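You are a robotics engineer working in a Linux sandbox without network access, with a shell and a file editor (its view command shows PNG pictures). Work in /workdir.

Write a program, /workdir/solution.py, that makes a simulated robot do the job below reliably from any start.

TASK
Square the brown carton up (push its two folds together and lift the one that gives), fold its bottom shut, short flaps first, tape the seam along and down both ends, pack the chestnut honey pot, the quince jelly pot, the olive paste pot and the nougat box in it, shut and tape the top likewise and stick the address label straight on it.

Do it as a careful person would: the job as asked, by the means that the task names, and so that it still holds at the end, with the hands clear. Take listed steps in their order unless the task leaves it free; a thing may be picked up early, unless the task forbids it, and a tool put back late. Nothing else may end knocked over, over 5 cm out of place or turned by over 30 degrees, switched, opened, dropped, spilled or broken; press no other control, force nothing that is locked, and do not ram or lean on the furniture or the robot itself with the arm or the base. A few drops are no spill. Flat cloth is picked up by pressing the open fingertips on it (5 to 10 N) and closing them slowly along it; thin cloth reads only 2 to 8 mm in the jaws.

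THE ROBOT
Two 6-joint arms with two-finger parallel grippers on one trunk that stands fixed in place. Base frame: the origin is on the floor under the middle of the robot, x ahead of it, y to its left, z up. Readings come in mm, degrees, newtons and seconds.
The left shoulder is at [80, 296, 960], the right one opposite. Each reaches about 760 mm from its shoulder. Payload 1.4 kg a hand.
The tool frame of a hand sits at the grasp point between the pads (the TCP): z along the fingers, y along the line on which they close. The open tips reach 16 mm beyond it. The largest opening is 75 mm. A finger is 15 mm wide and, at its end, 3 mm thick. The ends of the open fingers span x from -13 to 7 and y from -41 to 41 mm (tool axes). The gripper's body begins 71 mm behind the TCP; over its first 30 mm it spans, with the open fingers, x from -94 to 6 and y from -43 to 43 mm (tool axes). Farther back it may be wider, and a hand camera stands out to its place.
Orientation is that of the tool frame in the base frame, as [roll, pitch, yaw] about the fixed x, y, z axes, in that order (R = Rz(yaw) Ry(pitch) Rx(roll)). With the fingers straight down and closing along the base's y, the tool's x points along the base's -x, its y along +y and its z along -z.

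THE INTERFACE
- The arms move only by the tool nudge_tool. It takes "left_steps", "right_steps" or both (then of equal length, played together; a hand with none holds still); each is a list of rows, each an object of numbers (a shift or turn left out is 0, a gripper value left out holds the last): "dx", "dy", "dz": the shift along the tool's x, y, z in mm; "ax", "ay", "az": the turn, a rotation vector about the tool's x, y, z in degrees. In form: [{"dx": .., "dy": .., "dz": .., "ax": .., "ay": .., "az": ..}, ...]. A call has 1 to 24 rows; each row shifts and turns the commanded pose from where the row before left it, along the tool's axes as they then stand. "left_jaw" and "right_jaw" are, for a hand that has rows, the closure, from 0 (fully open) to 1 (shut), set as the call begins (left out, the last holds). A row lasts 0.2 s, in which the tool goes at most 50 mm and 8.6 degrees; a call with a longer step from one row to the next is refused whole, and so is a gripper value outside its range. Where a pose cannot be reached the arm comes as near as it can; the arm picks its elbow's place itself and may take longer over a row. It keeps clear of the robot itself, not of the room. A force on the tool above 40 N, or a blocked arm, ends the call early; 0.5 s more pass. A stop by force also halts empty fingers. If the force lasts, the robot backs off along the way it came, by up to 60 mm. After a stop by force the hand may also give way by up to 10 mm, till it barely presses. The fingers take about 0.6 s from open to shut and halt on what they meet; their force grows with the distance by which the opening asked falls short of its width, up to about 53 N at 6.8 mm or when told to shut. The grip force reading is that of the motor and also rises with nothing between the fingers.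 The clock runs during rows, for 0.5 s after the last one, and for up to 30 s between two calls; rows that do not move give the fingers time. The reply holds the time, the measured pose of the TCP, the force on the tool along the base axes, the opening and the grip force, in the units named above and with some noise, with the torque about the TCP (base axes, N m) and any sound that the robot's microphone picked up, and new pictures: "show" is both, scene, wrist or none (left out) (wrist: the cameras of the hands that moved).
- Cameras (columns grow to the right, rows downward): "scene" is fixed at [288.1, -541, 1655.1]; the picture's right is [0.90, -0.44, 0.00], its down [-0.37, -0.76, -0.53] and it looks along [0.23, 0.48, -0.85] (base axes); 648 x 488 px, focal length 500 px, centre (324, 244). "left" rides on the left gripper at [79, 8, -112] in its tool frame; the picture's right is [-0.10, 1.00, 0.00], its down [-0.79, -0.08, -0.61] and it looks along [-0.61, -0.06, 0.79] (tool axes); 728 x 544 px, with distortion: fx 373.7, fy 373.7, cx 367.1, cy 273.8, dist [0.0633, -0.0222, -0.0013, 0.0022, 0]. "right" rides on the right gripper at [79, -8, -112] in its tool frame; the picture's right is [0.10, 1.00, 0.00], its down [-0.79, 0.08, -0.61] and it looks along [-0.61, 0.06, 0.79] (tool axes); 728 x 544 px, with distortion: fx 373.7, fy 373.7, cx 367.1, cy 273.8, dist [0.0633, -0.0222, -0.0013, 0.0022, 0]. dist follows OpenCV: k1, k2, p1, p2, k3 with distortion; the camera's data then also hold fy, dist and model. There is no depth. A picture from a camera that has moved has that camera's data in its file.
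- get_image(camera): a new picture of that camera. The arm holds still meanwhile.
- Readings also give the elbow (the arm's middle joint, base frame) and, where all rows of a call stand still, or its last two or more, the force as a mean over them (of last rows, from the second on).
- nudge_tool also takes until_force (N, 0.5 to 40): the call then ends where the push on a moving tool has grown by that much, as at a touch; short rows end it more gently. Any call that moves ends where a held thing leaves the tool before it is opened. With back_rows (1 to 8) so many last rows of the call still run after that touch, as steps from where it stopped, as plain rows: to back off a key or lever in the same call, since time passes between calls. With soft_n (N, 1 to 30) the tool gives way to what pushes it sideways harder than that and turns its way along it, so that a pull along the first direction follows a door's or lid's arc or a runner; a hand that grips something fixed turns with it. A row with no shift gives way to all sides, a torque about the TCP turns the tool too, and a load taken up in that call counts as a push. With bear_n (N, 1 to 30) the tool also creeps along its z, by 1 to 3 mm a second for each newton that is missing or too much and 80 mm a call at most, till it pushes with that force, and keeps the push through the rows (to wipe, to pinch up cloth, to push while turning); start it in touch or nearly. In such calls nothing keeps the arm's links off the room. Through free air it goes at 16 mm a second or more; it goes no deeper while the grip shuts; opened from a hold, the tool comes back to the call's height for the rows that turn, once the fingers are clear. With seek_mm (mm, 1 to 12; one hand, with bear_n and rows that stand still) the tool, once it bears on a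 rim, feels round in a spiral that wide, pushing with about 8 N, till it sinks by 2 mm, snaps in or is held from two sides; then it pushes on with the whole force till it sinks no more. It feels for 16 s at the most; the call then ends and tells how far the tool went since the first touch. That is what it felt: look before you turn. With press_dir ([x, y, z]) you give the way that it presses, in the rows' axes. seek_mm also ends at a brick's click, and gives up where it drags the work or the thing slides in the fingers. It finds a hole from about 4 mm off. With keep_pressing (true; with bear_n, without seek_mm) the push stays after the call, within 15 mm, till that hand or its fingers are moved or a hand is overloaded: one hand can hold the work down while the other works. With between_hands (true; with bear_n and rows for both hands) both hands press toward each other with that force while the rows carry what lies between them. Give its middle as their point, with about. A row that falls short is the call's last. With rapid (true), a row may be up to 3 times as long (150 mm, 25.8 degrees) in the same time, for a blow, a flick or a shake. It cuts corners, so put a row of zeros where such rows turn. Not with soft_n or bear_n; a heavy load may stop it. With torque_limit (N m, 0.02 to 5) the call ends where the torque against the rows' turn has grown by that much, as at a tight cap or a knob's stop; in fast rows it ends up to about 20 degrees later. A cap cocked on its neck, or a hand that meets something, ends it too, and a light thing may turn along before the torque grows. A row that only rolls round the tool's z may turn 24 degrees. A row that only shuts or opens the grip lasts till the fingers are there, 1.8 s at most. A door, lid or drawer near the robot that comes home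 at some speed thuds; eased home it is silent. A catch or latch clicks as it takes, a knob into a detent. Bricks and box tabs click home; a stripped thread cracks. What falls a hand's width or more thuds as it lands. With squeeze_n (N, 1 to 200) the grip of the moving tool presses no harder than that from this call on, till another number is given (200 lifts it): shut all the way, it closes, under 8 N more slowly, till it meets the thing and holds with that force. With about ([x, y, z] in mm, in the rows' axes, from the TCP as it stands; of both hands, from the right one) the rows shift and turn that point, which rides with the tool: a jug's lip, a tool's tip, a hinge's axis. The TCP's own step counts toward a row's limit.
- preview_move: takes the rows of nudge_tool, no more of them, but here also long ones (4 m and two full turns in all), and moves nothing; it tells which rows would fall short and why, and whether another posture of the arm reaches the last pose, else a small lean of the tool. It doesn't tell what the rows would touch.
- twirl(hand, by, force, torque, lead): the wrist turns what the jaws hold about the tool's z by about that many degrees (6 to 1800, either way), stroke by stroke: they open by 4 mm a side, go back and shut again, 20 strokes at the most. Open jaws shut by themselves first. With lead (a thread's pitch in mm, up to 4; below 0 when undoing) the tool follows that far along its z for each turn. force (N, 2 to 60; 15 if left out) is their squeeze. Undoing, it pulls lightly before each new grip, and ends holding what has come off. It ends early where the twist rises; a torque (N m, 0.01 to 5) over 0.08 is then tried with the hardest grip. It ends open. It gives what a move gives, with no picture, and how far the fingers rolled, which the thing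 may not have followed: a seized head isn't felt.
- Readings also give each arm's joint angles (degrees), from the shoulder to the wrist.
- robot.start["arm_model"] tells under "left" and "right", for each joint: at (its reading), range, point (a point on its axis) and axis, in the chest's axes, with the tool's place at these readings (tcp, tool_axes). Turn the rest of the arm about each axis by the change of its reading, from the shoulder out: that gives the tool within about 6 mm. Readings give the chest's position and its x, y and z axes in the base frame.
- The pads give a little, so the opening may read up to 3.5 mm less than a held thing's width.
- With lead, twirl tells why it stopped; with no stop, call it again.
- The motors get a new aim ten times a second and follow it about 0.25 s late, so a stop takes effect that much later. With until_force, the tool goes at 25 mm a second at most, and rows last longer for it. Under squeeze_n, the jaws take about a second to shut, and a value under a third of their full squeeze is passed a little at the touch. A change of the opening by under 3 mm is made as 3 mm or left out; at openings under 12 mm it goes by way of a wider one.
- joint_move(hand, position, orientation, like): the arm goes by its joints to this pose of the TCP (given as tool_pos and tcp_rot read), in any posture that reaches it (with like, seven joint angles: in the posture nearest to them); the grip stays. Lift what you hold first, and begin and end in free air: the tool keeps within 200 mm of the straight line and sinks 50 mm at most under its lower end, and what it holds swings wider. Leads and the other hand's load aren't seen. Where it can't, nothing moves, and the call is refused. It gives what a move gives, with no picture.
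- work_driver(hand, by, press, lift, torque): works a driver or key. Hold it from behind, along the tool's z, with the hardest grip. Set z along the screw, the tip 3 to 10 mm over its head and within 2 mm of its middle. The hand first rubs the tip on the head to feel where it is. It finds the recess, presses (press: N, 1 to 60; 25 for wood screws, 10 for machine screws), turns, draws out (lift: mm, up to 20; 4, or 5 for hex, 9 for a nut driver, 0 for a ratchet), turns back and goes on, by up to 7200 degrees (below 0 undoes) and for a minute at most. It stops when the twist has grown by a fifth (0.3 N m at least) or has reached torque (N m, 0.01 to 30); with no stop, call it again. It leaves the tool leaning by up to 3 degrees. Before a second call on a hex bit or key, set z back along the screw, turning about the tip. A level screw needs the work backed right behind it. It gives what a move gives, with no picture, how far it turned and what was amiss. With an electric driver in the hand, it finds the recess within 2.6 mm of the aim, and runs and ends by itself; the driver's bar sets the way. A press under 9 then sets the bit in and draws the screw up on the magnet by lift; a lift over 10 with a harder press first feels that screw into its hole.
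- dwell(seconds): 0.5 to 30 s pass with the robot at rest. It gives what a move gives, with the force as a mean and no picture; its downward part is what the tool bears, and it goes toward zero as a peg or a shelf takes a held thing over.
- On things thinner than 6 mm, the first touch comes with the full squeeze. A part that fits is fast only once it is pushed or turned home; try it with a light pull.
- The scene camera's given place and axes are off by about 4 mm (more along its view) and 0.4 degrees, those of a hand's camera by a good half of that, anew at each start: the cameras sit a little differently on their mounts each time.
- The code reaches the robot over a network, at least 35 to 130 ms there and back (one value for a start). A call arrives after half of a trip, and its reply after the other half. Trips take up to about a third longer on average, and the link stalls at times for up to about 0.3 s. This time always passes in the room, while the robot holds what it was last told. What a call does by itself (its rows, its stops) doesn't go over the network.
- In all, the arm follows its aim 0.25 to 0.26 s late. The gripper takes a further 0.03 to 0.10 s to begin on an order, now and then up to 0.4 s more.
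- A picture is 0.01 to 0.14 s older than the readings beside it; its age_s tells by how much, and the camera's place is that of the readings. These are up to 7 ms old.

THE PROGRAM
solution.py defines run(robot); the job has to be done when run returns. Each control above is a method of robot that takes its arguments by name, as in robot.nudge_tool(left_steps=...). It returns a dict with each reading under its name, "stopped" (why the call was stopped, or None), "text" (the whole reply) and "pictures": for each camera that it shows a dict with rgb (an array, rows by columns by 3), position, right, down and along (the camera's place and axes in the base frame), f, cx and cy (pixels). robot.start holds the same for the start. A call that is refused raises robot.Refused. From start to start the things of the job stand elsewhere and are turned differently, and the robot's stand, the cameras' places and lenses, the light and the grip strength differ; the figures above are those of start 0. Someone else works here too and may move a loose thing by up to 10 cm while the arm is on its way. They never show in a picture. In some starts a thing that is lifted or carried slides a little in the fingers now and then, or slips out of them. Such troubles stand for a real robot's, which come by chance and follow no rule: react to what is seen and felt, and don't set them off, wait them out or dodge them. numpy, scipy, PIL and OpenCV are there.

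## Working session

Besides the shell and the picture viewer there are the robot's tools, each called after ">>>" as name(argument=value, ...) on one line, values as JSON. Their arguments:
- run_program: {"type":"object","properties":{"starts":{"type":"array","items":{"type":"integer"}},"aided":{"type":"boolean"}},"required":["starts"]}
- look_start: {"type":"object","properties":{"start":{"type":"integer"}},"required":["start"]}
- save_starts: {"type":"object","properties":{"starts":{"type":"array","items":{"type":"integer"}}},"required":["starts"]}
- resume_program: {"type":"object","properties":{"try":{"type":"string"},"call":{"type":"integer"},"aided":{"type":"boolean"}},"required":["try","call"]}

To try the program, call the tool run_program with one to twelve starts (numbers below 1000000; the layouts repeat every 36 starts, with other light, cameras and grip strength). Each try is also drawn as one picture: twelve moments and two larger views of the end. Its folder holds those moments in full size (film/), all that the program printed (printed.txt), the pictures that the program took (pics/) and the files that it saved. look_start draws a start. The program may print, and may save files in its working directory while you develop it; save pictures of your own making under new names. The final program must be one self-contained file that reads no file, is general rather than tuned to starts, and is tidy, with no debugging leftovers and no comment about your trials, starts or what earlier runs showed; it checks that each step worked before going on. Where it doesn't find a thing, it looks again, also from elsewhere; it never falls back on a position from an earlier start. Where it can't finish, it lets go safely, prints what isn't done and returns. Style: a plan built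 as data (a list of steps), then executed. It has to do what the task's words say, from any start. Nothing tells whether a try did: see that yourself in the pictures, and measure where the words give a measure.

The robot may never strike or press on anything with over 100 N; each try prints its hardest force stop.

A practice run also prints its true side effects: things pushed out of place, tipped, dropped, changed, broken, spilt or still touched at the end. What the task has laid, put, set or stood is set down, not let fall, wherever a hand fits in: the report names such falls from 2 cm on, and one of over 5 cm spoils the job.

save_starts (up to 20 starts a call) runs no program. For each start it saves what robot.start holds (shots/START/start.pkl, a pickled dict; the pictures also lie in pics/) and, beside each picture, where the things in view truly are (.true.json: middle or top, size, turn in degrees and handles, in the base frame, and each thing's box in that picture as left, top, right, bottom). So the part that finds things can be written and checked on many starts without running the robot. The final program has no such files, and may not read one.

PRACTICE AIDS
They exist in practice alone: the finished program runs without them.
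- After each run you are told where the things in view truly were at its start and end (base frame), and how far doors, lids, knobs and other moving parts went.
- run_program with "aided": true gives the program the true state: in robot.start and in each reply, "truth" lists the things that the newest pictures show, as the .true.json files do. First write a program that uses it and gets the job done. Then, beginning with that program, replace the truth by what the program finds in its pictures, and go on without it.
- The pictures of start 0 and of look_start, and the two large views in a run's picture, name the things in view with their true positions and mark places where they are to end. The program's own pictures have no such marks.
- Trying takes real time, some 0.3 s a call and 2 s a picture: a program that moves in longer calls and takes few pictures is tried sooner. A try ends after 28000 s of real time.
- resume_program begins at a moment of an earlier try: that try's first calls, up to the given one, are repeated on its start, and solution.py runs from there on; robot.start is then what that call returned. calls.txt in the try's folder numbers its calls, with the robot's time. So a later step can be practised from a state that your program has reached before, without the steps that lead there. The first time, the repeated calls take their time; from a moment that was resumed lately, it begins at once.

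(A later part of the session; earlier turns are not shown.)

```bash
cd /workdir && cat src/d_things.py src/k_run.py; sed -n 335,382p runs/111_start243/calls.txt | tr '\n' ';'
```

```text
# ---------------------------------------------------------------- the tape gun

# Own axes: from the roller's middle, x from the handle to the roller, z up as it lies on the table.
ROLLER, GUN_HEIGHT = 12.0, 29.0
GUN_MIDDLE, HUB = pose((-141, 50, 0)), vec(-104.5, 59, 0)
GUN_OUTLINE = np.vstack([drum(*HUB[:2], 54, [0], 12), drum(0, 0, ROLLER, [0], 6), [(-294, 32, 0)]])
HANDLE = block((-294, -166), (22, 42), (-16, 16))


def gun_shape(frame, handle=True):
    return {'tape': [place(frame, drum(*HUB[:2], 54, (-24, 24)))],
            'red': [place(frame, drum(*HUB[:2], 37, (24, 25)))] + [HANDLE.moved(frame).corners()] * handle}


def gun_boxes(frame):
    roll = [Box(frame @ pose(HUB, spin(2, yaw)), (104, 60, 58)) for yaw in (0, 60, 120)]
    return roll + [HANDLE.moved(frame), block((-100, 12), (-12, 28), (-29, 25), frame),
                   block((-177, -100), (5, 45), (-29, -25), frame)]


def gun_balls(frame):
    balls = ([(x, y, z, 28) for x, y, z in drum(*HUB[:2], 28, [0], 6)] + [(x, 32, 0, 17) for x in range(-280, -160, 28)]
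             + [(x, y, z, 14) for x, y in ((0, 0), (-22, 14), (-50, 12)) for z in (-14, 14)])
    return np.c_[place(frame, np.array(balls)[:, :3]), np.array(balls)[:, 3]]


def gun_grasp(lean, roll=180.0, along=-190.0):
    """The tool frame on the handle, in the gun's axes."""
    return pose(np.multiply.outer(along, X) + 32 * Y, spin(1, -lean) @ DOWN @ spin(2, roll))


GUN_HOLD = gun_grasp(15)
GUN_IN_HAND = inverse(GUN_HOLD)


def gun_at(point, way, lean):
    """The gun with its roller at a point, set to roll along a level way, its handle leaning ahead from upright."""
    return pose(point, axes(np.cross(Z, way), -Z) @ spin(2, lean))


def spot_gun(views):
    """The frame of the gun that lies on the table; None if it does not show."""
    frames = table_moves(vec(450, -300, TABLE), 450, 8)[0] @ flat_pose(450, -300, 0, TABLE + GUN_HEIGHT)
    score = match(views, [('red', drum(0, 0, 25, [25], 8), 0.5), ('tape', drum(0, 0, 46, [24], 12), 0.5)], frames)
    frames = frames[score.argmax()] @ pose(rotation=spin(2, np.arange(0.0, 360, 3))) @ pose(-HUB)
    turned_score = match(views, [('red', [(x, 32, 16) for x in range(-285, -170, 12)], 1)], frames)
    if min(score.max(), turned_score.max()) < 0.55:
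        return None
    guess = frames[turned_score.argmax()]
    fit = Fit(lambda v: gun_shape(flat_pose(*v, guess[2, 3])), [*guess[:2, 3], yaw_of(guess[:3, 0])], (12, 12, 4), views, 16)
    return flat_pose(*fit.values, guess[2, 3]) if fit.quality > 0.4 else None


# ---------------------------------------------------------------- the goods

HONEY, QUINCE, OLIVE, NOUGAT = GOODS = ('chestnut honey pot', 'quince jelly pot', 'olive paste pot', 'nougat box')
TINTS = {HONEY: ('yellow', 'tape'), QUINCE: ('white', 'red'), OLIVE: ('table', 'olive'), NOUGAT: ('blue', 'blue')}
SLOTS = {HONEY: (-79, 16), QUINCE: (-32, -16), OLIVE: (15, 16), NOUGAT: (76, -21)}


def good_at(name, x, y, yaw=0.0, floor=TABLE):
    kind, size = (Box, (60, 40, 70)) if name == NOUGAT else (Drum, (52, 52, 66))
    return kind(flat_pose(x, y, yaw, floor + size[2] / 2), size)


def good_shape(name, frame):
    if name == NOUGAT:
        return {'blue': [Box(frame, (60, 40, 70)).corners()]}
    lid = place(frame, drum(0, 0, 24, (22, 33)))
    return {'other': [place(frame, drum(0, 0, 26, (-29, 17))), lid], TINTS[name][0]: [lid]}


def top_shows(name, views, frame):
    """How well the top of a good shows at about this frame in the carton: 1 at best."""
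    colour = 'shaded white' if name == QUINCE else TINTS[name][0]
    return match(views, [(colour, drum(0, 0, 14, [33], 8), 1)], table_moves(frame[:3, 3], 25, 5)[0] @ frame).max()


def lid_rim(view, frame, reach=36):
    """Where near a frame a pot has to stand for an edge to show all round its lid; and the share that shows."""
    middles = (table_moves(frame[:3, 3], reach, 1.2)[0] @ frame)[:, None, :3, 3]
    rings = np.array([middles + drum(0, 0, radius, [33], 36) for radius in (22.3, 25.7)])
    inner, outer = np.stack([view.at(view.colours[..., k], view.project(rings)) for k in range(3)], -1)
    share = (np.tanh(norm((inner - outer) * (12, 6, 6))) * view.sees(rings[1])).mean(1)
    return share.max(), *middles[share.argmax(), 0, :2]


def spot_good(name, views, about, reach, screens):
    """A good that stands within reach of a place; None if it does not show there."""
    (top, side), ring = TINTS[name], drum(0, 0, 22, (-22, 6), 12)
    frames = table_moves(about, reach, 6)[0] @ good_at(name, *about[:2]).frame
    frames = frames[np.all([apart(frames[:, None, :3, 3], corners) > 0 for corners in screens if corners[:, 2].min() < TABLE + 30]
                           + [frames[:, 0, 3] > 0], 0)]
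    wall = np.c_[ring, unit(ring * (1, 1, 0))]
    score = match(views, [(top, drum(0, 0, 17, [33], 8), 0.35), (side, wall, 0.65)], frames)
    if score.max(initial=0) < 0.45:
        return None
    frame = frames[score.argmax()]
    if name == NOUGAT:
        frames = table_moves(frame[:3, 3], 15, 3, range(0, 180, 6))[0] @ frame
        inside = [(x, y, z) for x in (-25, 0, 25) for y in (-15, 15) for z in (-30, 35)]
        frame = frames[match(views, [('blue', inside, 1)], frames).argmax()]
    fit = Fit(lambda v: good_shape(name, good_at(name, *v).frame), [*frame[:2, 3], yaw_of(frame[:3, 0])], (8, 8, 10),
              views, 16, {'other': screens}, gap=5)
    found = good_at(name, *fit.values)
    if top != 'table':
        return found
    share, *middle = max((lid_rim(view, found.frame) for view in views if view.camera in HANDS), default=[0])
    if share > 0.85:
        return good_at(name, *middle)
    return found if match(views, [(side, wall, 1)], found.frame[None])[0] > 0.43 else None


# ---------------------------------------------------------------- the table and the leaflet on it

def table_edge(views, outward, distances, along):
    """How far out in a direction the table shows."""
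    points = np.outer(distances, outward)[:, None] + np.outer(along, np.abs(np.cross(outward, Z))) + TABLE * Z
    bare = sum(view.sample('table', points) for view in views) > 0.5 * sum(view.sees(points) * 1 for view in views)
    return distances[bare.mean(1) > 0.25].max(initial=distances[0])


def spot_leaflet(views, edge):
    """Blocks for the leaflet that stands like a tent behind the carton; None if it does not show."""
    middle = vec(edge + 450, -250, TABLE)
    frames = table_moves(middle, 250, 10, range(-24, 25, 3))[0] @ pose(middle)
    marks = [('white', [(4, y, 10) for y in range(-195, 196, 65)], 0.5),
             ('table', [(-12, y, 0) for y in range(-195, 196, 130)] + [(10, -228, 0), (10, 228, 0)], 0.5)]
    score = match(views, marks, frames)
    frame = frames[score.argmax()]
    if score.max() > 0.65:
        return [block((-4, 120), (-218, 218), (0, 305), frame @ pose(rotation=spin(1, 18)))]
    return None


# ---------------------------------------------------------------- the label

# Own axes: from the middle of the edge that stands out of the feeder, x along the label, z up.
LABEL_HEIGHT = 75.0
LABEL = block((0, 115), (-38, 38), (-0.2, 0))
FEEDER = [block((33, 142), (-59, 59), (-LABEL_HEIGHT, -1)), block((24, 33), (-50, 50), (-6, -1))]


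def label_shape(values):
    return {'white': [LABEL.moved(flat_pose(*values)).corners()]}


def spot_label(views):
    """The frame of the label on its feeder; None if it does not show."""
    middle = vec(560, 100, TABLE + LABEL_HEIGHT)
    frames = table_moves(middle, 330, 8, range(-56, 57, 8))[0] @ pose(middle - 70 * X)
    around = [(x, y, 0) for x in (50, 75, 100, 128) for y in (-49, 49)] + [(128, y, 0) for y in (-20, 20)]
    score = match(views, [('white', [(x, y, 0) for x in (8, 40, 75, 105) for y in (-30, 30)], 0.5), ('dark', around, 0.5)],
                  frames)
    if score.max() < 0.6:
        return None
    guess = frames[score.argmax()]
    fit = Fit(label_shape, [*guess[:2, 3], yaw_of(guess[:3, 0]), middle[2]], (12, 12, 6, 2), views, 16, gap=7)
    return flat_pose(*fit.values) if fit.quality > 0.5 else None


PLAN = [
    ('find the flat carton', Job.survey),
    ('find the other things', Job.find_the_rest),
    ('lay the carton out', Job.lay_out),
    ('square the carton up', Job.square_up),
    ('stand it on its head', Job.stand_on_head),
    ('push it on till it stays square', Job.set_square),
    ('lean a short bottom flap in', Job.lean_left_flap, BOTTOM),
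    ('fold the short bottom flaps down', Job.fold_short_flaps, BOTTOM),
    ('fold the long bottom flaps over them', Job.fold_long_flaps, BOTTOM),
    ('tape its bottom', Job.seal, BOTTOM),
    ('turn it upright', Job.turn_upright),
    ('open its top out', Job.open_out),
    *[(f'pack the {name}', Job.pack, name) for name in GOODS],
    ('see that all goods are in', Job.check_goods),
    ('raise the short top flaps', Job.raise_short_flaps),
    ('lean a short top flap in', Job.lean_left_flap, TOP),
    ('fold the short top flaps down', Job.fold_short_flaps, TOP),
    ('fold the long top flaps over them', Job.fold_long_flaps, TOP),
    ('tape its top', Job.seal, TOP),
    ('stick the label on', Job.stick_label),
    ('see that the label is on', Job.check_label),
    ('lay the gun back', Job.return_gun),
    ('take the hands clear', Job.clear_hands),
]


def run(robot):
    job = Job(robot)
    for index, (_, step, *arguments) in enumerate(PLAN):
        try:
            job.attempt(step, *arguments)
        except Trouble as trouble:
            print(f'Stopped: {trouble}. Not done:', '; '.join(name for name, *_ in PLAN[index:]))
            return
    print('The carton is packed, taped and labelled.')
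335 634.4 s nudge_tool;336 635.6 s nudge_tool;337 636.8 s nudge_tool;338 638.0 s nudge_tool;339 639.2 s nudge_tool;340 642.4 s nudge_tool;341 644.6 s nudge_tool;342 645.5 s nudge_tool;343 647.1 s nudge_tool;344 648.3 s nudge_tool;345 648.4 s get_image;346 650.5 s nudge_tool;347 650.6 s get_image;348 655.5 s nudge_tool;349 656.7 s nudge_tool;350 657.9 s nudge_tool;351 659.1 s nudge_tool;352 660.4 s nudge_tool;353 662.4 s nudge_tool;354 662.5 s get_image;355 664.4 s nudge_tool;356 668.6 s nudge_tool;357 669.8 s nudge_tool;358 671.8 s nudge_tool;359 674.0 s nudge_tool;360 675.3 s nudge_tool;361 680.8 s nudge_tool;362 684.5 s nudge_tool;363 685.3 s joint_move;364 686.1 s joint_move;365 687.7 s nudge_tool;366 689.2 s nudge_tool;367 692.0 s nudge_tool;368 693.6 s nudge_tool;369 694.8 s nudge_tool;370 699.3 s nudge_tool;371 700.1 s nudge_tool;372 700.2 s get_image;373 703.6 s nudge_tool;374 703.8 s get_image;375 706.0 s nudge_tool;376 706.1 s get_image;377 710.5 s nudge_tool;378 712.4 s nudge_tool;379 717.5 s nudge_tool;380 720.5 s nudge_tool;381 721.7 s nudge_tool;382 723.3 s nudge_tool;
```

```bash
cd /workdir && cat src/c_rig.py
```

```text
# ---------------------------------------------------------------- the robot

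ARM_SPREAD = vec(.7, .7, .7, 2, 2, 2.5, 8, 5, 4, .3, .3, 2.5, 2, 3.5, .25, .25, .25)
SCENE_SPREAD = vec(3, 3, 4, .3, .3, .3)
MAY_TOUCH = np.repeat([24, 24, 14, 8, 3, 3, 0, 0, 0, 0], 2)


class Arm:
    """What is known of one arm. Its errors: joint zeros, shift and tilt of its base, shift and turn of its camera."""

    def __init__(self, hand, start):
        self.hand, self.taken_at, self.aim_known = hand, None, False
        self.carry()
        self.note(start)
        self.aim = self.read
        self.given_mount = inverse(self.read) @ camera_frame(start['pictures'][hand])
        self.calibrate(np.zeros(len(ARM_SPREAD)))

    def carry(self, name=None, load=np.zeros((0, 4))):
        """Notes what rides with the tool, and balls that cover it in the tool's axes."""
        self.carried, self.load = name, load

    def unpack(self, errors):
        shoulder = shoulder_axis(self.hand)
        base = pose(shoulder + errors[6:9], turn([errors[9], errors[10] - 0.85, 0])) @ pose(-shoulder)
        return errors[:6], base, nudged(self.given_mount, errors[11:])

    def calibrate(self, errors):
        self.errors = errors
        self.offset, self.base, self.mount = self.unpack(errors)

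    def note(self, reply):
        rotation = Rotation.from_euler('xyz', reply[self.hand + '_tcp_rot'], degrees=True).as_matrix()
        self.read = pose(reply[self.hand + '_tool_pos'], rotation)
        self.width, self.force = reply[self.hand + '_width'], np.array(reply[self.hand + '_wrist_force'])

    def angles(self, read):
        """True joint angles at a tool frame as the robot reads it."""
        q = solve(self.hand, read)[0] + self.offset
        return q + sag(q)

    def reading(self, q):
        return forward(self.hand, q - sag(q - sag(q)) - self.offset)

    def forward(self, q):
        return self.base @ forward(self.hand, q)

    def camera(self, q_read, errors):
        offset, base, mount = self.unpack(errors)
        return base @ forward(self.hand, q_read + offset + sag(q_read + offset)) @ mount

    @property
    def q(self):
        return self.angles(self.read)

    @property
    def q_goal(self):
        return self.angles(self.aim)

    @property
    def tool(self):
        return self.forward(self.q)

    @property
    def goal(self):
        return self.forward(self.q_goal)

    @property
    def lag(self):
        return self.goal[:3, 3] - self.tool[:3, 3]

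    def balls(self, q=None, width=None):
        riding = [body_balls(self.hand), self.load, finger_balls(self.width if width is None else width)]
        middles, radii = arm_balls(self.hand, self.q if q is None else q, np.vstack(riding))
        return place(self.base, middles), radii

    def reach(self, frames):
        """True joint angles for tool frames, and the room that the joints have left."""
        q, room = solve(self.hand, inverse(self.base) @ frames)
        return q, np.minimum(room, np.minimum(q - self.offset - LIMITS[:, 0], LIMITS[:, 1] - q + self.offset).min(-1))


def row_between(a, b):
    step = inverse(a) @ b
    numbers = np.r_[step[:3, 3], turn_of(step[:3, :3])]
    return {key: round(float(n), 4) for key, n in zip(('dx', 'dy', 'dz', 'ax', 'ay', 'az'), numbers)}


class Rig:
    """Moves the arms, takes pictures and keeps the blocks that stand for the things around."""

    def __init__(self, robot):
        self.robot, self.random = robot, np.random.default_rng(0)
        self.arms = {hand: Arm(hand, robot.start) for hand in HANDS}
        self.casts = {name: colour_cast(picture['rgb']) for name, picture in robot.start['pictures'].items()}
        self.scene_error = np.zeros(6)
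        self.things, self.heard, self.leeway = {}, [], 0.0

    def __getitem__(self, hand):
        return self.arms[hand]

    # ---- seeing

    def picture(self, camera):
        view = View(camera, self.robot.get_image(camera=camera)['pictures'][camera], self.casts[camera])
        if camera in HANDS:
            arm = self[camera]
            view.q = solve(camera, view.read @ inverse(arm.given_mount))[0]
            view.hidden |= view.outline(own_hand_parts(arm.width), arm.mount, grow=8)
        view.frame = self.camera_pose(view)
        for hand in HANDS:
            if hand != camera:
                view.hide_balls(*self[hand].balls())
        view.hidden |= view.outline([box.corners() for box in TRUNK[:1]], grow=2) * (view.frame[0, 3] < 400)
        return view

    def camera_pose(self, view, errors=None):
        """A camera's true frame, given the errors of the left arm, the right arm and the scene camera."""
        errors = np.r_[self[LEFT].errors, self[RIGHT].errors, self.scene_error] if errors is None else errors
        if view.q is None:
            return nudged(view.read, errors[-6:])
        return self[view.camera].camera(view.q, errors[:-6].reshape(2, -1)[HANDS.index(view.camera)])

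    # ---- keeping clear

    @contextmanager
    def keeping_free(self, room):
        """For a while, ways keep out of this room too."""
        self.things['free'] = room
        try:
            yield
        finally:
            del self.things['free']

    def clearance(self, hand, q, skip=(), width=None, work=None, other=None, apart=8.0):
        """Least distance from an arm at q (..., 6) to the things, the table, the trunk and the other arm.

        work: blocks that the fingertips may touch; then they may touch the table too.
        """
        middles, radii = self[hand].balls(q, width)
        gap = middles[..., 2] - TABLE
        if work is not None:
            for box in work:
                gap = np.minimum(gap, box.distance(middles))
            gap[..., -len(MAY_TOUCH):] += MAY_TOUCH
        for name, boxes in [('trunk', TRUNK), *self.things.items()]:
            if name not in (*skip, self[LEFT].carried, self[RIGHT].carried):
                for box in boxes:
                    gap = np.minimum(gap, box.distance(middles))
        if 'other' not in skip:
            theirs, their_radii = self[LEFT if hand == RIGHT else RIGHT].balls(other)
            square = ((middles ** 2).sum(-1)[..., None] + (theirs ** 2).sum(-1)[..., None, :]
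                      - 2 * middles @ np.swapaxes(theirs, -1, -2))
            gap = np.minimum(gap, (np.sqrt(np.maximum(square, 0)) - their_radii).min(-1) - apart)
        for which in HANDS:
            base = norm(middles - shoulder_axis(which) + 20 * Z) - 73
            gap[..., UPPER.stop:] = np.minimum(gap, base)[..., UPPER.stop:]
        load = slice(-len(MAY_TOUCH) - len(self[hand].load), -len(MAY_TOUCH))
        for part, links in ((RIDING, UPPER), (load, LOWER)):
            own = norm(middles[..., part, None, :] - middles[..., None, links, :]) - radii[links]
            gap[..., part] = np.minimum(gap[..., part], own.min(-1))
        return (gap - radii).min(-1)

    def choose(self, hand, ways, cost, skip=(), width=None, work=None, margin=15.0, need=4.0, **others):
        """Of many ways (n, k, 4, 4) to do a thing, the cheapest that the hand can follow in the clear: its index."""
        q, room = self[hand].reach(ways)
        room = room.min(1)
        cost = cost + 3 * np.maximum(14 - room, 0) + 0.5 * np.maximum(np.abs(q[..., 4] - 90).max(1) - 50, 0)
        jumps = (np.abs(np.diff(q, axis=1)).max(-1) > 100) & (norm(np.diff(ways[..., :3, 3], axis=1)) < 80)
        order = np.argsort(cost)
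        order = order[((room > 5) & ~jumps.any(1))[order]][:1500]
        best, least = None, np.inf
        for part in np.array_split(order, len(order) // 30 + 1):
            if not len(part) or cost[part[0]] > least:
                break
            gap = self.clearance(hand, q[part], skip, width, work, **others).min(1)
            total = np.where(gap < need - self.leeway, np.inf, cost[part] + 3 * np.maximum(margin - gap, 0))
            if total.min() < least:
                best, least = part[total.argmin()], total.min()
                self.chosen = vec(room[best], gap[total.argmin()], least)  # dev
        if best is None:
            raise NoRoom(f'the {hand} hand has no room at {ways[0, 0, :3, 3].round()}')
        return best

    def joint_line(self, hand, a, b, step, twist):
        """Joint angles along the line from a (left out) to b, so close that each is one row's way."""
        frames = forward(hand, np.linspace(a, b, 9))
        shift = norm(np.diff(frames[:, :3, 3], axis=0)).max()
        angle = norm(turn_of(np.swapaxes(frames[:-1, :3, :3], 1, 2) @ frames[1:, :3, :3])).max()
        return np.linspace(a, b, max(1, int(np.ceil(8 * max(shift / step, angle / twist)))) + 1)[1:]

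    def route(self, hand, goal, margin=22.0, skip=(), tries=250):
        """Joint angles of waypoints on a clear way to the goal; None if no way is found."""
        arm = self[hand]
        ends = np.array([arm.q_goal, goal])
        tight = np.minimum(self.clearance(hand, ends, skip) - 2, margin)

        def clear(a, b):
            line = self.joint_line(hand, a, b, 15, 5)
            away = np.abs(line[:, None] - ends).max(-1)
            need = np.minimum(margin, (tight + np.maximum(away - 2, 0) * 0.8).min(-1))
            return (self.clearance(hand, line, skip) >= need).all()

        def shortcut(points):
            kept = [0]
            while kept[-1] < len(points) - 1:
                kept.append(next(k for k in range(len(points) - 1, kept[-1], -1)
                                 if k == kept[-1] + 1 or clear(points[kept[-1]], points[k])))
            return [points[k] for k in kept[1:]]
        if clear(*ends):
            return [goal]
        trees = [[[end]] for end in ends]
        for attempt in range(tries):
            side = attempt % 2
            branch = trees[side][self.random.integers(len(trees[side])) if attempt > 7 else 0]
            tool = arm.forward(branch[-1])
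            back = self.random.uniform(20, 130) * unit(Z * self.random.uniform(0, 2) - tool[:3, 2]
                                                       + self.random.normal(0, 0.6, 3) * (attempt > 1))
            point, room = arm.reach(shifted(tool, back))
            if room < 2 or attempt % 6 > 3:
                point = branch[-1] + self.random.uniform(0, 0.5) * (HOME - branch[-1]) + self.random.normal(0, 9, 6)
                point = np.clip(point, LIMITS[:, 0] + 8, LIMITS[:, 1] - 8)
            if clear(branch[-1], point):
                trees[side].append(branch + [point])
                for far in sorted(trees[1 - side], key=lambda b: norm(b[-1] - point))[:3]:
                    if clear(point, far[-1]):
                        halves = (trees[0][-1], far) if side == 0 else (far, trees[1][-1])
                        return shortcut(halves[0] + halves[1][::-1])
        return None

    # ---- moving

    def synchronise(self, hand):
        """Where the commanded pose is only guessed at, makes it known by asking for the pose where the hand is."""
        arm = self[hand]
        if not arm.aim_known:
            angles = Rotation.from_matrix(arm.read[:3, :3]).as_euler('xyz', degrees=True)
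            with suppress(self.robot.Refused):
                reply = self.robot.joint_move(hand=hand, position=arm.read[:3, 3].tolist(), orientation=angles.tolist(),
                                              like=np.insert(solve(hand, arm.read)[0], 2, 0).tolist())
                arm.aim, arm.aim_known = arm.read, True
                arm.note(reply)

    def play(self, rows, jaws=(), hold=0, **options):
        """Runs the arms through true joint angles, a row each."""
        for hand, width in dict(jaws).items():
            options[hand + '_jaw'], self[hand].taken_at = float(np.clip(1 - width / 75, 0, 1)), None
        self.send({hand: [self[hand].reading(q) for q in line] for hand, line in rows.items()}, hold, options)

    def send(self, aims, hold, options, patience=8):
        """Commands tool frames. It goes on after a row that fell a little short, and after a loose thing left the fingers."""
        if any(aims.values()):
            aims = self.side_by_side(aims, {hand: self[hand].aim for hand in aims}, 48, 8.5)
        aims = {hand: [self[hand].aim, *frames] for hand, frames in aims.items()}
        aims = {hand: frames + frames[-1:] * hold for hand, frames in aims.items()}
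        count = len(next(iter(aims.values()))) - 1
        for first in range(0, count, 24):
            steps = {hand + '_steps': [row_between(a, b) for a, b in zip(frames[first:first + 24], frames[first + 1:])]
                     for hand, frames in aims.items()}
            reply = self.robot.nudge_tool(**steps, **options)
            self.heard += re.findall(r'\w+', ' '.join(re.findall(r'heard:(.*)', reply['text'])))
            for arm in self.arms.values():
                arm.note(reply)
            for hand, frames in aims.items():
                self[hand].aim = frames[min(first + 24, count)]
            if reply['stopped'] or 'out of reach' in reply['text']:
                aims = {hand: aims.get(hand, [self[hand].aim] * (count + 1)) for hand in HANDS}
                slid = re.search(r'row (?P<row>\d+) \((?P<hand>\w+) hand.*left the tool', reply['stopped'] or '')
                short = re.search(r'(?P<hand>\w+) hand out of reach.*\(row (?P<row>\d+):.*short by (?P<by>\d+)', reply['text'])
                cause = slid if reply['stopped'] else short
                done = first + int(cause['row']) if cause else 0
                for hand, arm in self.arms.items():
                    arm.aim, arm.aim_known = aims[hand][done] if cause and not slid else arm.read, False
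                    self.synchronise(hand)
                if not (cause and patience) or (self[slid['hand']].taken_at is not None if slid else int(short['by']) > 12):
                    raise Stopped(reply['stopped'] or 'an arm has fallen short')
                if not slid:
                    aims[short['hand']][done] = self[short['hand']].aim
                return self.send({hand: frames[done:] for hand, frames in aims.items()}, 0, options, patience - 1)

    def side_by_side(self, ways, starts, step, twist, least=1):
        """For each hand as many tool frames, a row apart, on straight lines through the frames of its way."""
        ways = {hand: [starts[hand]] + list(np.reshape(way, (-1, 4, 4))) for hand, way in ways.items()}
        frames = {hand: [] for hand in ways}
        for k in range(1, len(next(iter(ways.values())))):
            count = max(least * (k == 1), *(len(between(way[k - 1], way[k], step, twist)) for way in ways.values()))
            for hand, way in ways.items():
                change = change_between(way[k - 1], way[k])
                frames[hand] += [nudged(way[k - 1], change * n / count) for n in range(1, count + 1)]
        return {hand: np.array(line) for hand, line in frames.items()}

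    def joints(self, hand, frames):
        q, room = self[hand].reach(frames)
        if room.min() < 0:
            raise Trouble(f'the {hand} hand does not reach {frames[room.argmin()][:3, 3].round()}')
        return q

    def move(self, ways, step=20.0, twist=6.0, **options):
        """Moves hands in straight lines through tool frames, side by side; each hand has as many."""
        frames = self.side_by_side(ways, {hand: self[hand].goal for hand in ways}, step, twist)
        self.play({hand: self.joints(hand, line) for hand, line in frames.items()}, **options)

    def shift(self, hand, by, **options):
        self.move({hand: shifted(self[hand].goal, by)}, **options)

    def back_off(self, hand, distance):
        """Draws a hand back along its fingers, as far as it reaches."""
        frames = self[hand].goal @ pose(np.outer(np.linspace(0, -distance, 12), Z))
        self.move({hand: frames[np.cumprod(self[hand].reach(frames[1:])[1] > 0).sum()]})

    def grip(self, hand, width, hold=3, **options):
        self.play({hand: []}, jaws={hand: width}, hold=hold, **options)

    def travel(self, hand, target, step=36.0, twist=8.0, margin=22.0, skip=(), **options):
        """Takes a hand to a tool frame or to joint angles, around what is in the way; slowly where it passes close."""
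        arm = self[hand]
        self.synchronise(hand)
        goal, room = (target, 0) if np.ndim(target) == 1 else arm.reach(target)
        if room < 0:
            raise Trouble(f'the {hand} hand does not reach {target[:3, 3].round()}')
        points = self.route(hand, goal, margin, skip) or self.route(hand, goal, margin / 3, skip, 800)
        if points is None:
            raise Trouble(f'no clear way for the {hand} hand')
        rows = []
        for a, b in zip([arm.q_goal] + points, points):
            line = self.joint_line(hand, a, b, step / 3, twist / 3)
            rows += list(line[(self.clearance(hand, line, skip) < 22) | (np.arange(len(line))[::-1] % 3 == 0)])
        self.play({hand: rows}, **options)
        self.synchronise(hand)

    def settle(self, targets, within=1.5, rounds=2):
        """Takes out what is left between where the hands are and where they should be."""
        for _ in range(rounds):
            errors = {hand: change_between(self[hand].tool, target) for hand, target in targets.items()}
            if all(norm(e[:3]) < within and norm(e[3:]) < within / 2 for e in errors.values()):
                break
            limit = vec(8, 8, 8, 2.5, 2.5, 2.5)
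            self.move({hand: nudged(self[hand].goal, np.clip(0.8 * e, -limit, limit)) for hand, e in errors.items()})

    def guide(self, hand, point):
        """Begins to lead a point of the tool closely, from where it is now; see glide."""
        arm = self[hand]
        arm.point, arm.led, arm.bias, arm.slack, arm.push = point, arm.tool, arm.q_goal - arm.q, np.zeros(6), np.zeros(3)

    def glide(self, ways, forces=(), step=5.0, twist=3.0, **options):
        """Leads guided hands through tool frames, while they come to push with forces.

        The soft joints are led ahead by what the force and their friction take; what is still missed
        is learnt for the next stretch. Tells by how much each hand is off in the end.
        """
        forces = {hand: np.asarray(dict(forces).get(hand, 0 * Z), float) for hand in ways}
        rows, missed = {}, {}
        for hand, frames in self.side_by_side(ways, {hand: self[hand].led for hand in ways}, step, twist, 3).items():
            arm, line = self[hand], self.joints(hand, np.concatenate([[self[hand].led], frames]))
            rows[hand] = []
            for share, before, q in zip(np.linspace(0, 1, len(line))[1:], line, line[1:]):
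                arm.slack = np.clip(arm.slack + 2 * (q - before), -STICK, STICK)
                push = arm.push + (forces[hand] - arm.push) * share
                rows[hand].append(q + arm.bias + arm.slack + GIVE * (push @ rates(hand, q, arm.point)[:3]))
            arm.led, arm.push = frames[-1], forces[hand]
        self.play(rows, **options)
        for hand, force in forces.items():
            arm, weights = self[hand], vec(1, 1, 1, 3, 3, 3)
            missed[hand] = change_between(arm.tool @ pose(arm.point), arm.led @ pose(arm.point))
            free = missed[hand] - np.r_[force * (force @ missed[hand][:3]) / max(force @ force, 1e-6), 0, 0, 0]
            slopes = rates(hand, arm.q, arm.point) * weights[:, None]
            change = np.linalg.solve(slopes.T @ slopes + 0.5 * np.eye(6), slopes.T @ (free * weights))
            arm.bias = arm.bias + 0.7 * np.clip(change, -2.5, 2.5)
        return missed

    def feel(self, hand, frame, push, farthest=28.0, step=3.5):
        """Leads a guided hand on from a frame the way of a push, till it no longer follows. Tells how far it has got."""
        way, went = unit(push), []
        for depth in np.arange(0, farthest, step):
            went.append(depth - self.glide({hand: shifted(frame, depth * way)}, {hand: push})[hand][:3] @ way)
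            if len(went) > 2 and went[-1] - went[-3] < step and depth - went[-1] > 3:
                break
        print('   feel', np.array(went), self[hand].force @ way)
        return went[-1]

    def look(self, hand, target, direction=-Z, distance=350.0, roll=None, pixel=(367, 150), margin=30.0, firm=1.0):
        """A picture of the target from a clear place, as near as can be to the given line of sight."""
        arm, count = self[hand], 2500
        sight = unit(unit(direction) + self.random.normal(0, 1, (count, 3)) * self.random.uniform(0, 0.5, (count, 1)))
        far = distance * self.random.uniform(0.8, 1.3, count)
        own_sight = arm.mount[:3, :3] @ vec((pixel[0] - 367) / 374, (pixel[1] - 274) / 374, 1)
        rotation = axes(sight, self.random.normal(0, 1, (count, 3))) @ axes(own_sight, X).T
        q, room = arm.reach(pose(target - sight * far[:, None] - rotation @ arm.mount[:3, 3], rotation))
        cost = firm * np.degrees(np.arccos(np.clip(sight @ unit(direction), -1, 1))) + 40 * np.abs(np.log(far / distance))
        cost += 0.04 * np.abs(q - arm.q).sum(1) if roll is None else 0.3 * np.abs(q[:, 5] - roll)
        order = [k for k in np.argsort(cost) if room[k] > 6 and 25 < q[k, 4] < 155][:150]
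        free = [k for k, gap in zip(order, self.clearance(hand, q[order])) if gap > margin] if order else []
        for k in free[:4]:
            if self.route(hand, q[k], tries=60) is not None:
                self.travel(hand, q[k], hold=2)
                return self.picture(hand)
        return None

    def tour(self, hand, target, count):
        """Pictures of the target from postures that differ as much as can be."""
        arm, views = self[hand], []
        q = self.random.uniform([-60, -30, 20, -70, 35, -110], [100, 90, 165, 80, 145, 110], (120000, 6))
        camera = arm.forward(q) @ arm.mount
        seen = np.einsum('nij,ni->nj', camera[:, :3, :3], target - camera[:, :3, 3])
        across, down = (seen[:, :2] / np.maximum(seen[:, 2:], 1)).T
        steep = camera[:, 2, 3] - target[2] > 0.6 * norm(seen)
        q = q[steep & (seen[:, 2] > 220) & (norm(seen) < 520) & (np.abs(across) < 0.3) & (np.abs(down + 0.27) < 0.15)]
        q = q[self.clearance(hand, q) > 28]
        picked = list(q[:1])
        while 0 < len(picked) < min(count, len(q)):
            picked.append(q[norm((q[:, None] - picked) * vec(1, 1.3, 1.3, 1, .8, .5)).min(1).argmax()])
        while picked:
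            goal = picked.pop(int(norm(picked - arm.q).argmin()))
            if self.route(hand, goal, tries=60) is not None:
                self.travel(hand, goal, hold=2)
                views.append(self.picture(hand))
        return views

    def park(self, hand, **options):
        self.travel(hand, HOME, **options)


HOME = vec(-25, -15, 110, 72, 90, 0)
```

```bash
cd /workdir && cat src/e_job.py; cat dev/auto.sh dev/stub.sh
```

```text
# ---------------------------------------------------------------- the job

def HOOK(*a): pass


SEAM = spin(2, 122.0) @ X
FAR = np.cross(SEAM, Z)

# The gun's roller along the seam and above it, the gun's lean, and its push ahead and down in N.
STROKE = {
    'to the end': [(-55, -40, -20, 0, 0), (-32, -42, -46, 0, 0), (-26, -44, -46, 0, 0), (-20, -44, -46, 1, 0)],
    'make it take': [(-20, -44, -46, 5, 0), (-20, -42, -49, 5, 0), (-20, -40, -52, 6, 0), (-20, -37, -55, 8, 0)],
    'up': [*[(-20, up, -46, 5, 0) for up in (-33, -21, -9)], (-20, -4, -44, 1, 0), (-22, 14, -35, 0, 0)],
    'onto the top': [(-10, 16, -24, 0, 0), (0, 15, -12, 0, 0), (6, 12, 0, 0, 2), (11, 12, 0, 0, 6)],
    'along': [(along, 12, 0, 0, 6) for along in (32, 45, 60, 75, 90, 105)],
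    'on': [(105 + 2 * lean - lean // 60 * 5, 12, lean, 0, 6) for lean in range(10, 61, 10)],
    'round the edge': [(224, 12, 62, 0, 2), (246, 14, 70, 0, 0), (248, -2, 70, 0, 0), (246, -9, 70, -1, 0)],
    'down': [(246, up, lean, -4, 0) for up, lean in ((-9, 70), (-21, 67), (-33, 63))],
    'tilt back': [(246, -42, 58, -4, 0), (246, -42, 51, -3, 0), (246, -42, 44, -3, 0)],
    'cut': [(246, -42, lean, -3, 0) for lean in (36, 28, 22)]}

BENCH, PACKING = vec(420, -120), vec(380, -55)
ATTEMPTS = 4
RAISED = -28.0
HOOKING = {LEFT: 30.0, RIGHT: 70.0}
FIXED = ('feeder', 'label', 'leaflet', 'gun')


def squared(carton):
    """How the flat carton will lie once it has been pushed open and has sprung back."""
    return carton.changed(opened=58).folded(BOTTOM, {BACK: RAISED})


def seam_of(carton):
    """The frame at the right end of the seam on top: x along the seam, z up."""
    along = carton.outward(carton.wall_toward(SEAM))
    return pose(carton.frame[:3, 3], axes(Z, along)) @ pose((-LENGTH / 2 - CARD, 0, HINGE[FRONT] + CARD / 2))


def first_possible(action, choices):
    for choice in choices[:-1]:
        try:
            return action(choice)
        except NoRoom:
            pass
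    return action(choices[-1])


class Job:
    def __init__(self, robot):
        self.rig = Rig(robot)
        self.carton = self.gun = self.gun_home = self.label = None
        self.front = self.side = self.bench = self.packing = None
        self.gun_hold, self.views = GUN_HOLD, []
        self.loose, self.taped, self.passing, self.troubled = list(GOODS), set(), [], False

    def attempt(self, step, *arguments):
        """Does a step; where it goes wrong, lets go, sees how the carton has been left and begins anew."""
        self.rig.leeway = 0.0
        for count in range(1, ATTEMPTS + 1):
            self.troubled = count > 1
            try:
                if self.troubled and self.carton and max(state.opened for state in [self.carton, *self.passing]) > FLAT:
                    self.find_carton(HANDS, 4, 8, others=[*map(self.carton.let_go_at, self.passing[::-2])])
                    self.clear_hands()
                self.passing = []
                return step(self, *arguments)
            except Exception as trouble:
                print('RETRY', trouble if isinstance(trouble, Trouble) else 'BUG' + __import__('traceback').format_exc())
                self.rig.leeway += 3.5 * isinstance(trouble, NoRoom)
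                self.stand_back()
                if count == ATTEMPTS:
                    raise Trouble(str(trouble)) from trouble

    def stand_back(self):
        """Sets down what the hands carry, lets go and takes them out of the way."""
        for hand in (RIGHT, LEFT, RIGHT):
            for action in (self.put_back, self.release, self.rig.park):
                with suppress(Exception):
                    action(hand)

    def put_back(self, hand):
        rig, arm = self.rig, self.rig[hand]
        if arm.carried == 'gun' and arm.width > 1.2:
            self.put_gun()
        elif arm.carried and arm.width > 1.2:
            rig.travel(hand, shifted(arm.taken_at, 70 * Z), step=25, twist=6)
            rig.move({hand: arm.taken_at}, step=6)
        arm.carry()

    def release(self, hand):
        arm = self.rig[hand]
        if not arm.carried and (arm.taken_at is not None or self.rig.clearance(hand, arm.q) < 5):
            self.let_go(hand, min(arm.width + 12, 75), 45)

    # ---- finding things

    def keep(self, carton):
        self.carton = carton
        self.rig.things['carton'] = carton.boxes()

    def survey(self):
        """Finds the flat carton and, from pictures of it, how far the joints are off their readings."""
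        rig = self.rig
        rig.things['unknown'] = [block((170, 1000), (-800, 600), (TABLE, TABLE + 85)),
                                 block((640, 1000), (-600, 200), (TABLE, 1050))]
        views = [rig.picture(hand) for hand in HANDS]
        for hand in HANDS:
            rig.park(hand)
        views.append(rig.picture('scene'))
        spot = spot_flat_carton(views)
        for y in (-150, -350, 50):
            if spot is None:
                views += filter(None, [rig.look(RIGHT if y < 0 else LEFT, vec(430, y, TABLE), X * 0.3 - Z, 420)])
                spot = spot_flat_carton(views)
        if spot is None:
            raise Trouble('the flat carton is not to be seen')
        middle = Carton(spot).frame[:3, 3]
        for hand in HANDS:
            views += rig.tour(hand, middle, 8)
            rig.park(hand)
        spread = np.r_[ARM_SPREAD, ARM_SPREAD, SCENE_SPREAD]
        for _ in range(2):
            fit = Fit(flat_shape, spot, (30, 30, 6), views, 48, sway=rig.camera_pose, extra_spread=spread)
            for view in views:
                view.frame = rig.camera_pose(view, fit.extra)
            spot = right_way_round(fit.values, views)
            if norm(spot - fit.values) < 1:
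                break
        if fit.quality < 0.5:
            raise Trouble('what was taken for the flat carton does not have its shape')
        for hand, errors in zip(HANDS, fit.extra[:-6].reshape(2, -1)):
            rig[hand].calibrate(errors)
        rig.scene_error = fit.extra[-6:]
        self.keep(Carton(spot))
        self.views = views[2:]

    def search(self, name, spot):
        """Looks over the table from more and more places till spot(views) finds a thing."""
        for x, y in [(x, y) for x in (150, 350) for y in (250, 0, -250, -500)] + [(None, None)]:
            found = spot(self.views)
            if found is not None:
                return found
            if x is not None:
                self.views += filter(None, [self.rig.look(LEFT if y >= 0 else RIGHT, vec(self.front + x, y, TABLE),
                                                          vec(x / 500, 0, -1), 400)])
        raise Trouble(f'the {name} is not to be seen')

    def find_the_rest(self):
        """Finds the table's edges and what else stands on it."""
        rig, views = self.rig, self.views
        self.front = -table_edge(views, -X, np.arange(-450, -90, 4.0), np.arange(-700, 300, 15.0))
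        middle = vec(self.front + 170, self.carton.spot[1] + 290, TABLE + 30)
        looks = {LEFT: [(vec(-30, 40, 0), -Z), (vec(40, -60, 0), vec(1, -.3, -1)), (vec(70, 40, 0), vec(.6, -.6, -1))],
                 RIGHT: [(vec(20, -60, 0), vec(.4, 1, -1)), (vec(280, -390, 50), vec(1, 0, -.6))]}
        self.views = views[:1]
        for hand in HANDS:
            self.views += filter(None, [rig.look(hand, middle + by, sight, 380) for by, sight in looks[hand]])
            if hand == LEFT:
                rig.park(hand)
        self.side = table_edge(views + self.views, Y, np.arange(250, 650, 4.0), self.front + np.arange(20, 600, 15.0))
        rig.things['leaflet'] = self.search('leaflet', lambda seen: spot_leaflet(seen + views[1::3], self.front))
        self.keep_label(self.search('label', spot_label))
        for name in GOODS:
            rig.things[name] = [self.search(name, lambda seen: self.spot(name, seen, middle, 330))]
        del rig.things['unknown'][1:]
        self.find_gun()
        del rig.things['unknown']
        self.bench, self.packing = self.stand_near(BENCH, (570, 440)), self.stand_near(PACKING, (470, 530))
        print('table', self.front, self.side, 'bench', self.bench, self.packing)

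    def screens(self, *skip):
        return [box.corners() for name, boxes in self.rig.things.items() if name not in skip for box in boxes]

    def room_around(self, outlines, wanted):
        """A cost for outlines (..., n, 3) that leave less than the wanted room to things that are to stay."""
        return sum(np.maximum(room - apart(outlines, box.corners()), 0)
                   for name, room in zip(FIXED, wanted) for box in self.rig.things[name][:3])

    def stand_near(self, wish, reaches):
        """The nearest place where the carton has room to be worked on."""
        moves, far = table_moves(np.r_[wish, 0], 120, 5)
        outline = place(pose(np.r_[wish, 0], axes(Z, SEAM)), CORNERS * (LENGTH / 2 + CARD, WIDTH / 2 + CARD, 0))
        outlines = outline + moves[:, None, :3, 3]
        overhang = np.maximum(self.front - 25 - outlines[..., 0].min(1), 0)
        stretch = sum(np.maximum(norm(wish + moves[:, :2, 3] - shoulder_axis(hand)[:2]) - reach, 0)
                      for hand, reach in zip(HANDS, reaches))
        tight = self.room_around(outlines, (25, 25, 80, 25)) + np.maximum(-20 - moves[:, 0, 3], 0)
        return wish + moves[np.argmin(far + stretch + 3 * (tight + overhang)), :2, 3]

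    def measure(self, views, guess, shear, flaps):
        """How well the carton fits these pictures, and how it stands; its angles may be off the guess by shear and flaps."""
        def carton(values):
            return guess.changed(spot=values[:3], opened=values[3], flaps=values[4:].reshape(2, 4))

        def fitted(start):
            return Fit(lambda values: {'taped card': carton(values).parts()},
                       np.r_[start.spot, start.opened, start.flaps.ravel()],
                       np.r_[12, 12, 4, shear, spread.ravel()], views, 16, {'taped card': screens})
        spread, screens = np.where(guess.flaps == 90, 0.01, flaps), self.screens('carton', 'leaflet')
        fit = fitted(guess)
        end = guess.upper_end
        swung = swing_flaps(carton(fit.values), end, np.flatnonzero(spread[end] > 2), fit)
        if np.abs(swung.flaps - carton(fit.values).flaps).max() > 5:
            fit = max(fit, fitted(swung), key=lambda one: one.quality)
        found = carton(fit.values)
        return fit.quality * (fit.matched > 30), found.changed(flaps=np.where(guess.flaps == 90, 90, found.flaps))

    def find_carton(self, hands, shear=1.0, flaps=1.5, reach=110.0, others=()):
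        """Looks at the carton, from more places if need be, and keeps it as it is found: as expected, or like others."""
        rig, views, carton, turned = self.rig, [self.rig.picture('scene')], self.carton, 20
        for angle, distance, enough in ((0, 400, 0.82), (45, 440, 0.78), (-45, 480, 0.72), (0, 520, 0.58)):
            for hand in hands:
                sight = unit((carton.frame[:3, 3] - shoulder_axis(hand)) * (1, 1, 0)) @ spin(2, angle)
                views += filter(None, [rig.look(hand, carton.frame[:3, 3], 0.7 * sight - Z, distance, firm=0.5)])
            if angle < 0:
                reach, turned, shear = 170, 70, shear if self.taped else 16
            guesses = [carton.changed(opened=max(carton.opened + k * shear, FLAT)) for k in ((-1, 0, 1) if shear > 4 else (0,))]
            found = [self.measure(views, likeliest_place(views, guess, reach, range(-turned, turned + 1, 5)), shear, flaps)
                     for guess in (*guesses, *others)]
            if self.taped and any(other.tipped != carton.tipped for other in others):
                uneven = np.array([unevenness(views, state) for _, state in found])
                found = [(quality - 2 * more, state) for (quality, state), more in zip(found, uneven - uneven.min())]
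            print('   found', *[(round(float(q), 2), s.tipped) for q, s in found])
            quality, best = max(found, key=lambda one: one[0])
            self.views = views  # dev
            if quality > enough:
                self.passing = []
                return self.keep(best)
        raise Trouble('the carton is not to be seen as it should be')

    # ---- hands at work

    def pick(self, hand, states, offers, width=0.0, skip=(), other=None):
        """The best of the ways on offer, while the carton goes through its states."""
        work, self.passing = in_turn([state.boxes() for state in states]), states
        way = offers[0][self.rig.choose(hand, *offers, ('carton', *skip), width, work, other=other)]
        print(hand, self.rig.chosen, way[1, :3, 3], way[1, :3, 2] * 100, way[-1, :3, 2] * 100)
        return way

    def follow(self, ways, widths, outcome, force=5.0):
        """Takes hands to the beginnings of their ways and along them together, pushing ahead with their fingertips."""
        rig = self.rig
        for hand, way in ways.items():
            rig.travel(hand, way[0], jaws={hand: widths[hand]}, margin=15)
            rig.guide(hand, TIP)
        count, ahead = len(way), dict.fromkeys(ways, 0 * Z)
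        for k in [0, *range(count), count - 1]:
            steps = {hand: place(way[k], TIP) - place(way[k - 1], TIP) for hand, way in ways.items()}
            ahead |= {hand: unit(step) for hand, step in steps.items() if k > 1 and norm(step) > 1}
            off = rig.glide({hand: way[k] for hand, way in ways.items()}, {hand: force * ahead[hand] for hand in ways}, 7, 4)
            print('   off', k, *[o[:3] for o in off.values()], *[rig[hand].force for hand in ways])
        self.keep(outcome)

    def grasp(self, hand, before, frame, width, squeeze):
        """Takes the open fingers to a frame from one before it, and shuts them."""
        rig = self.rig
        rig.travel(hand, before, jaws={hand: width}, margin=15)
        rig.guide(hand, 0 * Z)
        for share in (0.15, 0.3, 0.8, 1):
            off = rig.glide({hand: partway(before, frame, share)}, step=10)
        rig.grip(hand, 0, hold=6, squeeze_n=squeeze)
        print('   grasp', off[hand], rig[hand].width)
        rig[hand].taken_at = frame
        return rig[hand].width

    def let_go(self, hand, width=20.0, back=55.0):
        self.rig.grip(hand, width, hold=4)
        self.rig.back_off(hand, back)

    def press(self, hand, frames, force):
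        """Leads the fingertips through frames and presses them down at the last."""
        self.rig.guide(hand, TIP)
        for frame in frames:
            self.rig.glide({hand: frame})
        self.rig.glide({hand: frames[-1]}, {hand: -force * Z})

    def lift_off(self, hand, height=45.0):
        rig, frame = self.rig, self.rig[hand].led
        rig.glide({hand: frame})
        rig.glide({hand: shifted(frame, height * Z)}, step=9)

    def leaning(self, count, spread=0.8, about=-Z):
        """Rotations of a hand that points more or less down, and how far each leans."""
        random = self.rig.random
        pointing = unit(random.normal(0, 1, (count, 3)) * (1, 1, 0) * random.uniform(0, spread, (count, 1)) + about)
        return axes(pointing, random.normal(0, 1, (count, 3))), np.degrees(np.arccos(-pointing[:, 2]))
#!/bin/bash
cat > /workdir/solution.py <<F
import os; os.environ['OPENBLAS_NUM_THREADS']='1'
import sys; sys.path.insert(0,'/workdir/dev')
from runner import *
def run(robot): auto(robot,$1)
F
#!/bin/bash
cat > /workdir/solution.py <<F
import os; os.environ['OPENBLAS_NUM_THREADS']='1'
import sys; sys.path.insert(0,'/workdir/dev')
from runner import *
def run(robot): go(robot$1)
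F
```

```bash
cd /workdir && cat dev/runner.py; cat dev/issues.sh dev/lg.sh; cat /tmp/m.py; ls runs/111_start242 runs/111_start242/film; df -h /workdir | tail -1
```

```text
from dv import *
import contextlib
def brief(job,tag,cams=('scene',)):
    rb=job.rig.robot; T={} if cams else dict(rb.fresh)
    for c in cams: job.rig.picture(c); T.update(rb.fresh)
    o=f'   [{tag}] #{rb.n}'
    for n,t in sorted(T.items(),key=lambda k:(k[0].split()[-2:],k[0])):
        c=[int(v) for v in t.get('centre',[])]
        if n=='brown carton': o+=f" C{c} y{t['yaw']:.0f} t{t['tilt']}"
        elif 'flap' in n or n.endswith('left wall'): o+=' '+''.join(w[0] for w in n.split()[2:]).replace('bf','B').replace('tf','T')+f"{t['now']:.0f}"
        elif c and 'carton' not in n:
            key=(c,round(t.get('yaw',0)),t.get('tilt',0)); was=SEEN.get(n); SEEN[n]=key
            if was is not None and (norm(np.subtract(c,was[0]))>3 or abs(key[2]-was[2])>3): o+=f" !{n[:12]}{c} y{key[1]} t{key[2]}"
    print(o.replace(', ',','))
SEEN={}; WATCH=[False]
def hook(job,tag,*a):
    if tag=='finger':
        h=a[0]; arm=job.rig[h]; F=flat_pose(*job.carton.spot); print('   ',h[0],'tip',place(inverse(F)@arm.tool,arm.point),'miss',a[1]@F[:3,:3],'F',arm.force@F[:3,:3])
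        if WATCH[0] and h==LEFT:
            brief(job,'w',('scene',LEFT,RIGHT)); WATCH[0]+=1
            if WATCH[0]>9: raise SystemError
    elif tag=='taped': pack_views(job,a[0],f'taped_{job.rig.robot.n}.pkl',frame=a[1])
    elif tag=='inhand':
        v=job.rig.picture(RIGHT); job.rig.picture('scene'); pack_views(job,[v],f'inhand_{job.rig.robot.n}.pkl',tool=job.rig[RIGHT].tool,G=job.gun_in_hand); brief(job,tag,())
    elif isinstance(tag,tuple):
        S=seam_of(job.carton); r=job.rig[RIGHT]; l=job.rig[LEFT]; I=lambda v:' '.join(str(int(round(x))) for x in v)
        print('  row',I(tag[:3]),'|',I(place(inverse(S)@r.tool,r.point)),'| F',I(r.force@S[:3,:3]),'| L',I(l.force@S[:3,:3]),f"| {job.rig.heard.count('rip')}{'s'*job.rig.heard.count('snap')}")
        if WATCH[0] and tag[0]<0:
            job.rig.picture(RIGHT); job.rig.picture('scene')
            if tag[1]>0: raise SystemError
    elif isinstance(tag,int):
        if WATCH[0]: brief(job,f'{tag} '+' '.join(str(o[:3].round()) for o in a[0].values()))
    elif isinstance(tag,str):
        if job.rig.robot.truth: brief(job,tag)
        if tag in('pinned','raised','held'):
            for h in HANDS: rep(job,h,'      ')
_fc=Job.find_carton
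def fc(job,*a,**k):
    was,things=job.carton,dict(job.rig.things)
    try: return _fc(job,*a,**k)
    except Trouble: sheet(job,job.views,'lost.png'); raise
    finally: cs(job,f'   #{job.rig.robot.n} v{len(job.views)}'); pack_views(job,job.views,f'fc_{job.rig.robot.n}.pkl',was=was,things=things,a=a,k={x:y for x,y in k.items() if x!='others'},got=job.carton)
Job.find_carton=fc
def go(robot,resume=None,until=None,plan=None):
    main.HOOK=hook; t=time.time(); plan=plan or PLAN; msg='done'
    with open('log.txt','w',buffering=1) as f, contextlib.redirect_stdout(f):
        if resume: job=restore(robot,resume[0],str(resume[1])); first=resume[1]+1; job.views=[]
        else: job=begin(robot); first=0
        for n,tr in job.rig.robot.truth.items():
            if 'centre' in tr: SEEN[n]=([int(v) for v in tr['centre']],round(tr.get('yaw',0)),tr.get('tilt',0))
        for k,(name,step,*a) in list(enumerate(plan))[first:until]:
            print(f'>> {k} {name} {time.time()-t:.0f}s')
            try: job.attempt(step,*a) if hasattr(job,'attempt') else step(job,*a)
            except Exception as e:
                msg=f'{k} {name}: {e!r} @'+'/'.join(f'{x.name}' for x in traceback.extract_tb(e.__traceback__)[1:]); print(msg)
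                if not isinstance(e,Trouble): traceback.print_exc(file=f)
                brief(job,'fail',('scene',LEFT,RIGHT)); break
            if k and job.rig.robot.truth: brief(job,'end')
            save(job,str(k))
    print(msg,f'{time.time()-t:.0f}s cpu{time.process_time():.0f}')
    return job
def auto(robot,*cands):
    import re
    def when(c): return float(re.search(rf'== {c[1]} call \d+ t([\d.]+)',open(f'/workdir/runs/{c[0]}/log.txt').read())[1])
    c=min(cands,key=lambda c:abs(when(c)-robot.start['t'])); print(c,when(c),robot.start['t'])
    return go(robot,resume=c[:2],until=c[2])
#!/bin/bash
for d in /workdir/runs/$1_*; do echo "# $(basename $d)"; awk '/^>> /{s=$2} /RETRY|STOP|out of reach|thud/{print s": "$0}' $d/log.txt | sed 's/  */ /g; s/out of reach, approached as far as the arm can: row [0-9]* //; s/; the commanded pose.*//; s/the arm would meet//' | awk '{k=$0; gsub(/[0-9. -]+/,"",k); k=$1 k; if(++n[k]<=2) print}' | cut -c1-${W:-130}; done
#!/bin/bash
# lg.sh run step [lines]
awk -v s=">> $2 " 'index($0,s)==1{p=1;print;next} /^>> /{p=0} p' /workdir/runs/$1/log.txt | grep -v "^   off\|clear per\|  best room" | sed 's/  */ /g; s/\[ /[/g' | cut -c1-${W:-170} | head -${3:-30}
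import sys,cv2,numpy as np,glob
# m.py out run:pic[:x0,y0,x1,y1] ...
ims=[]
for a in sys.argv[1:]:
    r,p,*c=a.split(':'); im=cv2.imread(glob.glob(f'/workdir/runs/{r}/pics/{p}*.png')[0] if '/' not in p else f'/workdir/runs/{r}/{p}')
    if c: x0,y0,x1,y1=map(int,c[0].split(',')); im=im[y0:y1,x0:x1]
    ims.append(cv2.resize(im,(560,420),interpolation=cv2.INTER_CUBIC))
n=2 if len(ims) in(2,4) else min(3,len(ims)); ims+=[ims[0]*0]*(-len(ims)%n)
cv2.imwrite('/workdir/v/m.png',np.vstack([np.hstack(ims[i:i+n]) for i in range(0,len(ims),n)]))
runs/111_start242:
calls.txt
film
film.png
pics
printed.txt
solution.py

runs/111_start242/film:
00_0s.png
01_115s.png
02_233s.png
03_474s.png
04_629s.png
05_865s.png
06_1077s.png
07_1240s.png
08_1343s.png
09_1516s.png
10_1710s.png
11_1788s.png
/dev/vda        252G  5.1G   77G   7% /
```

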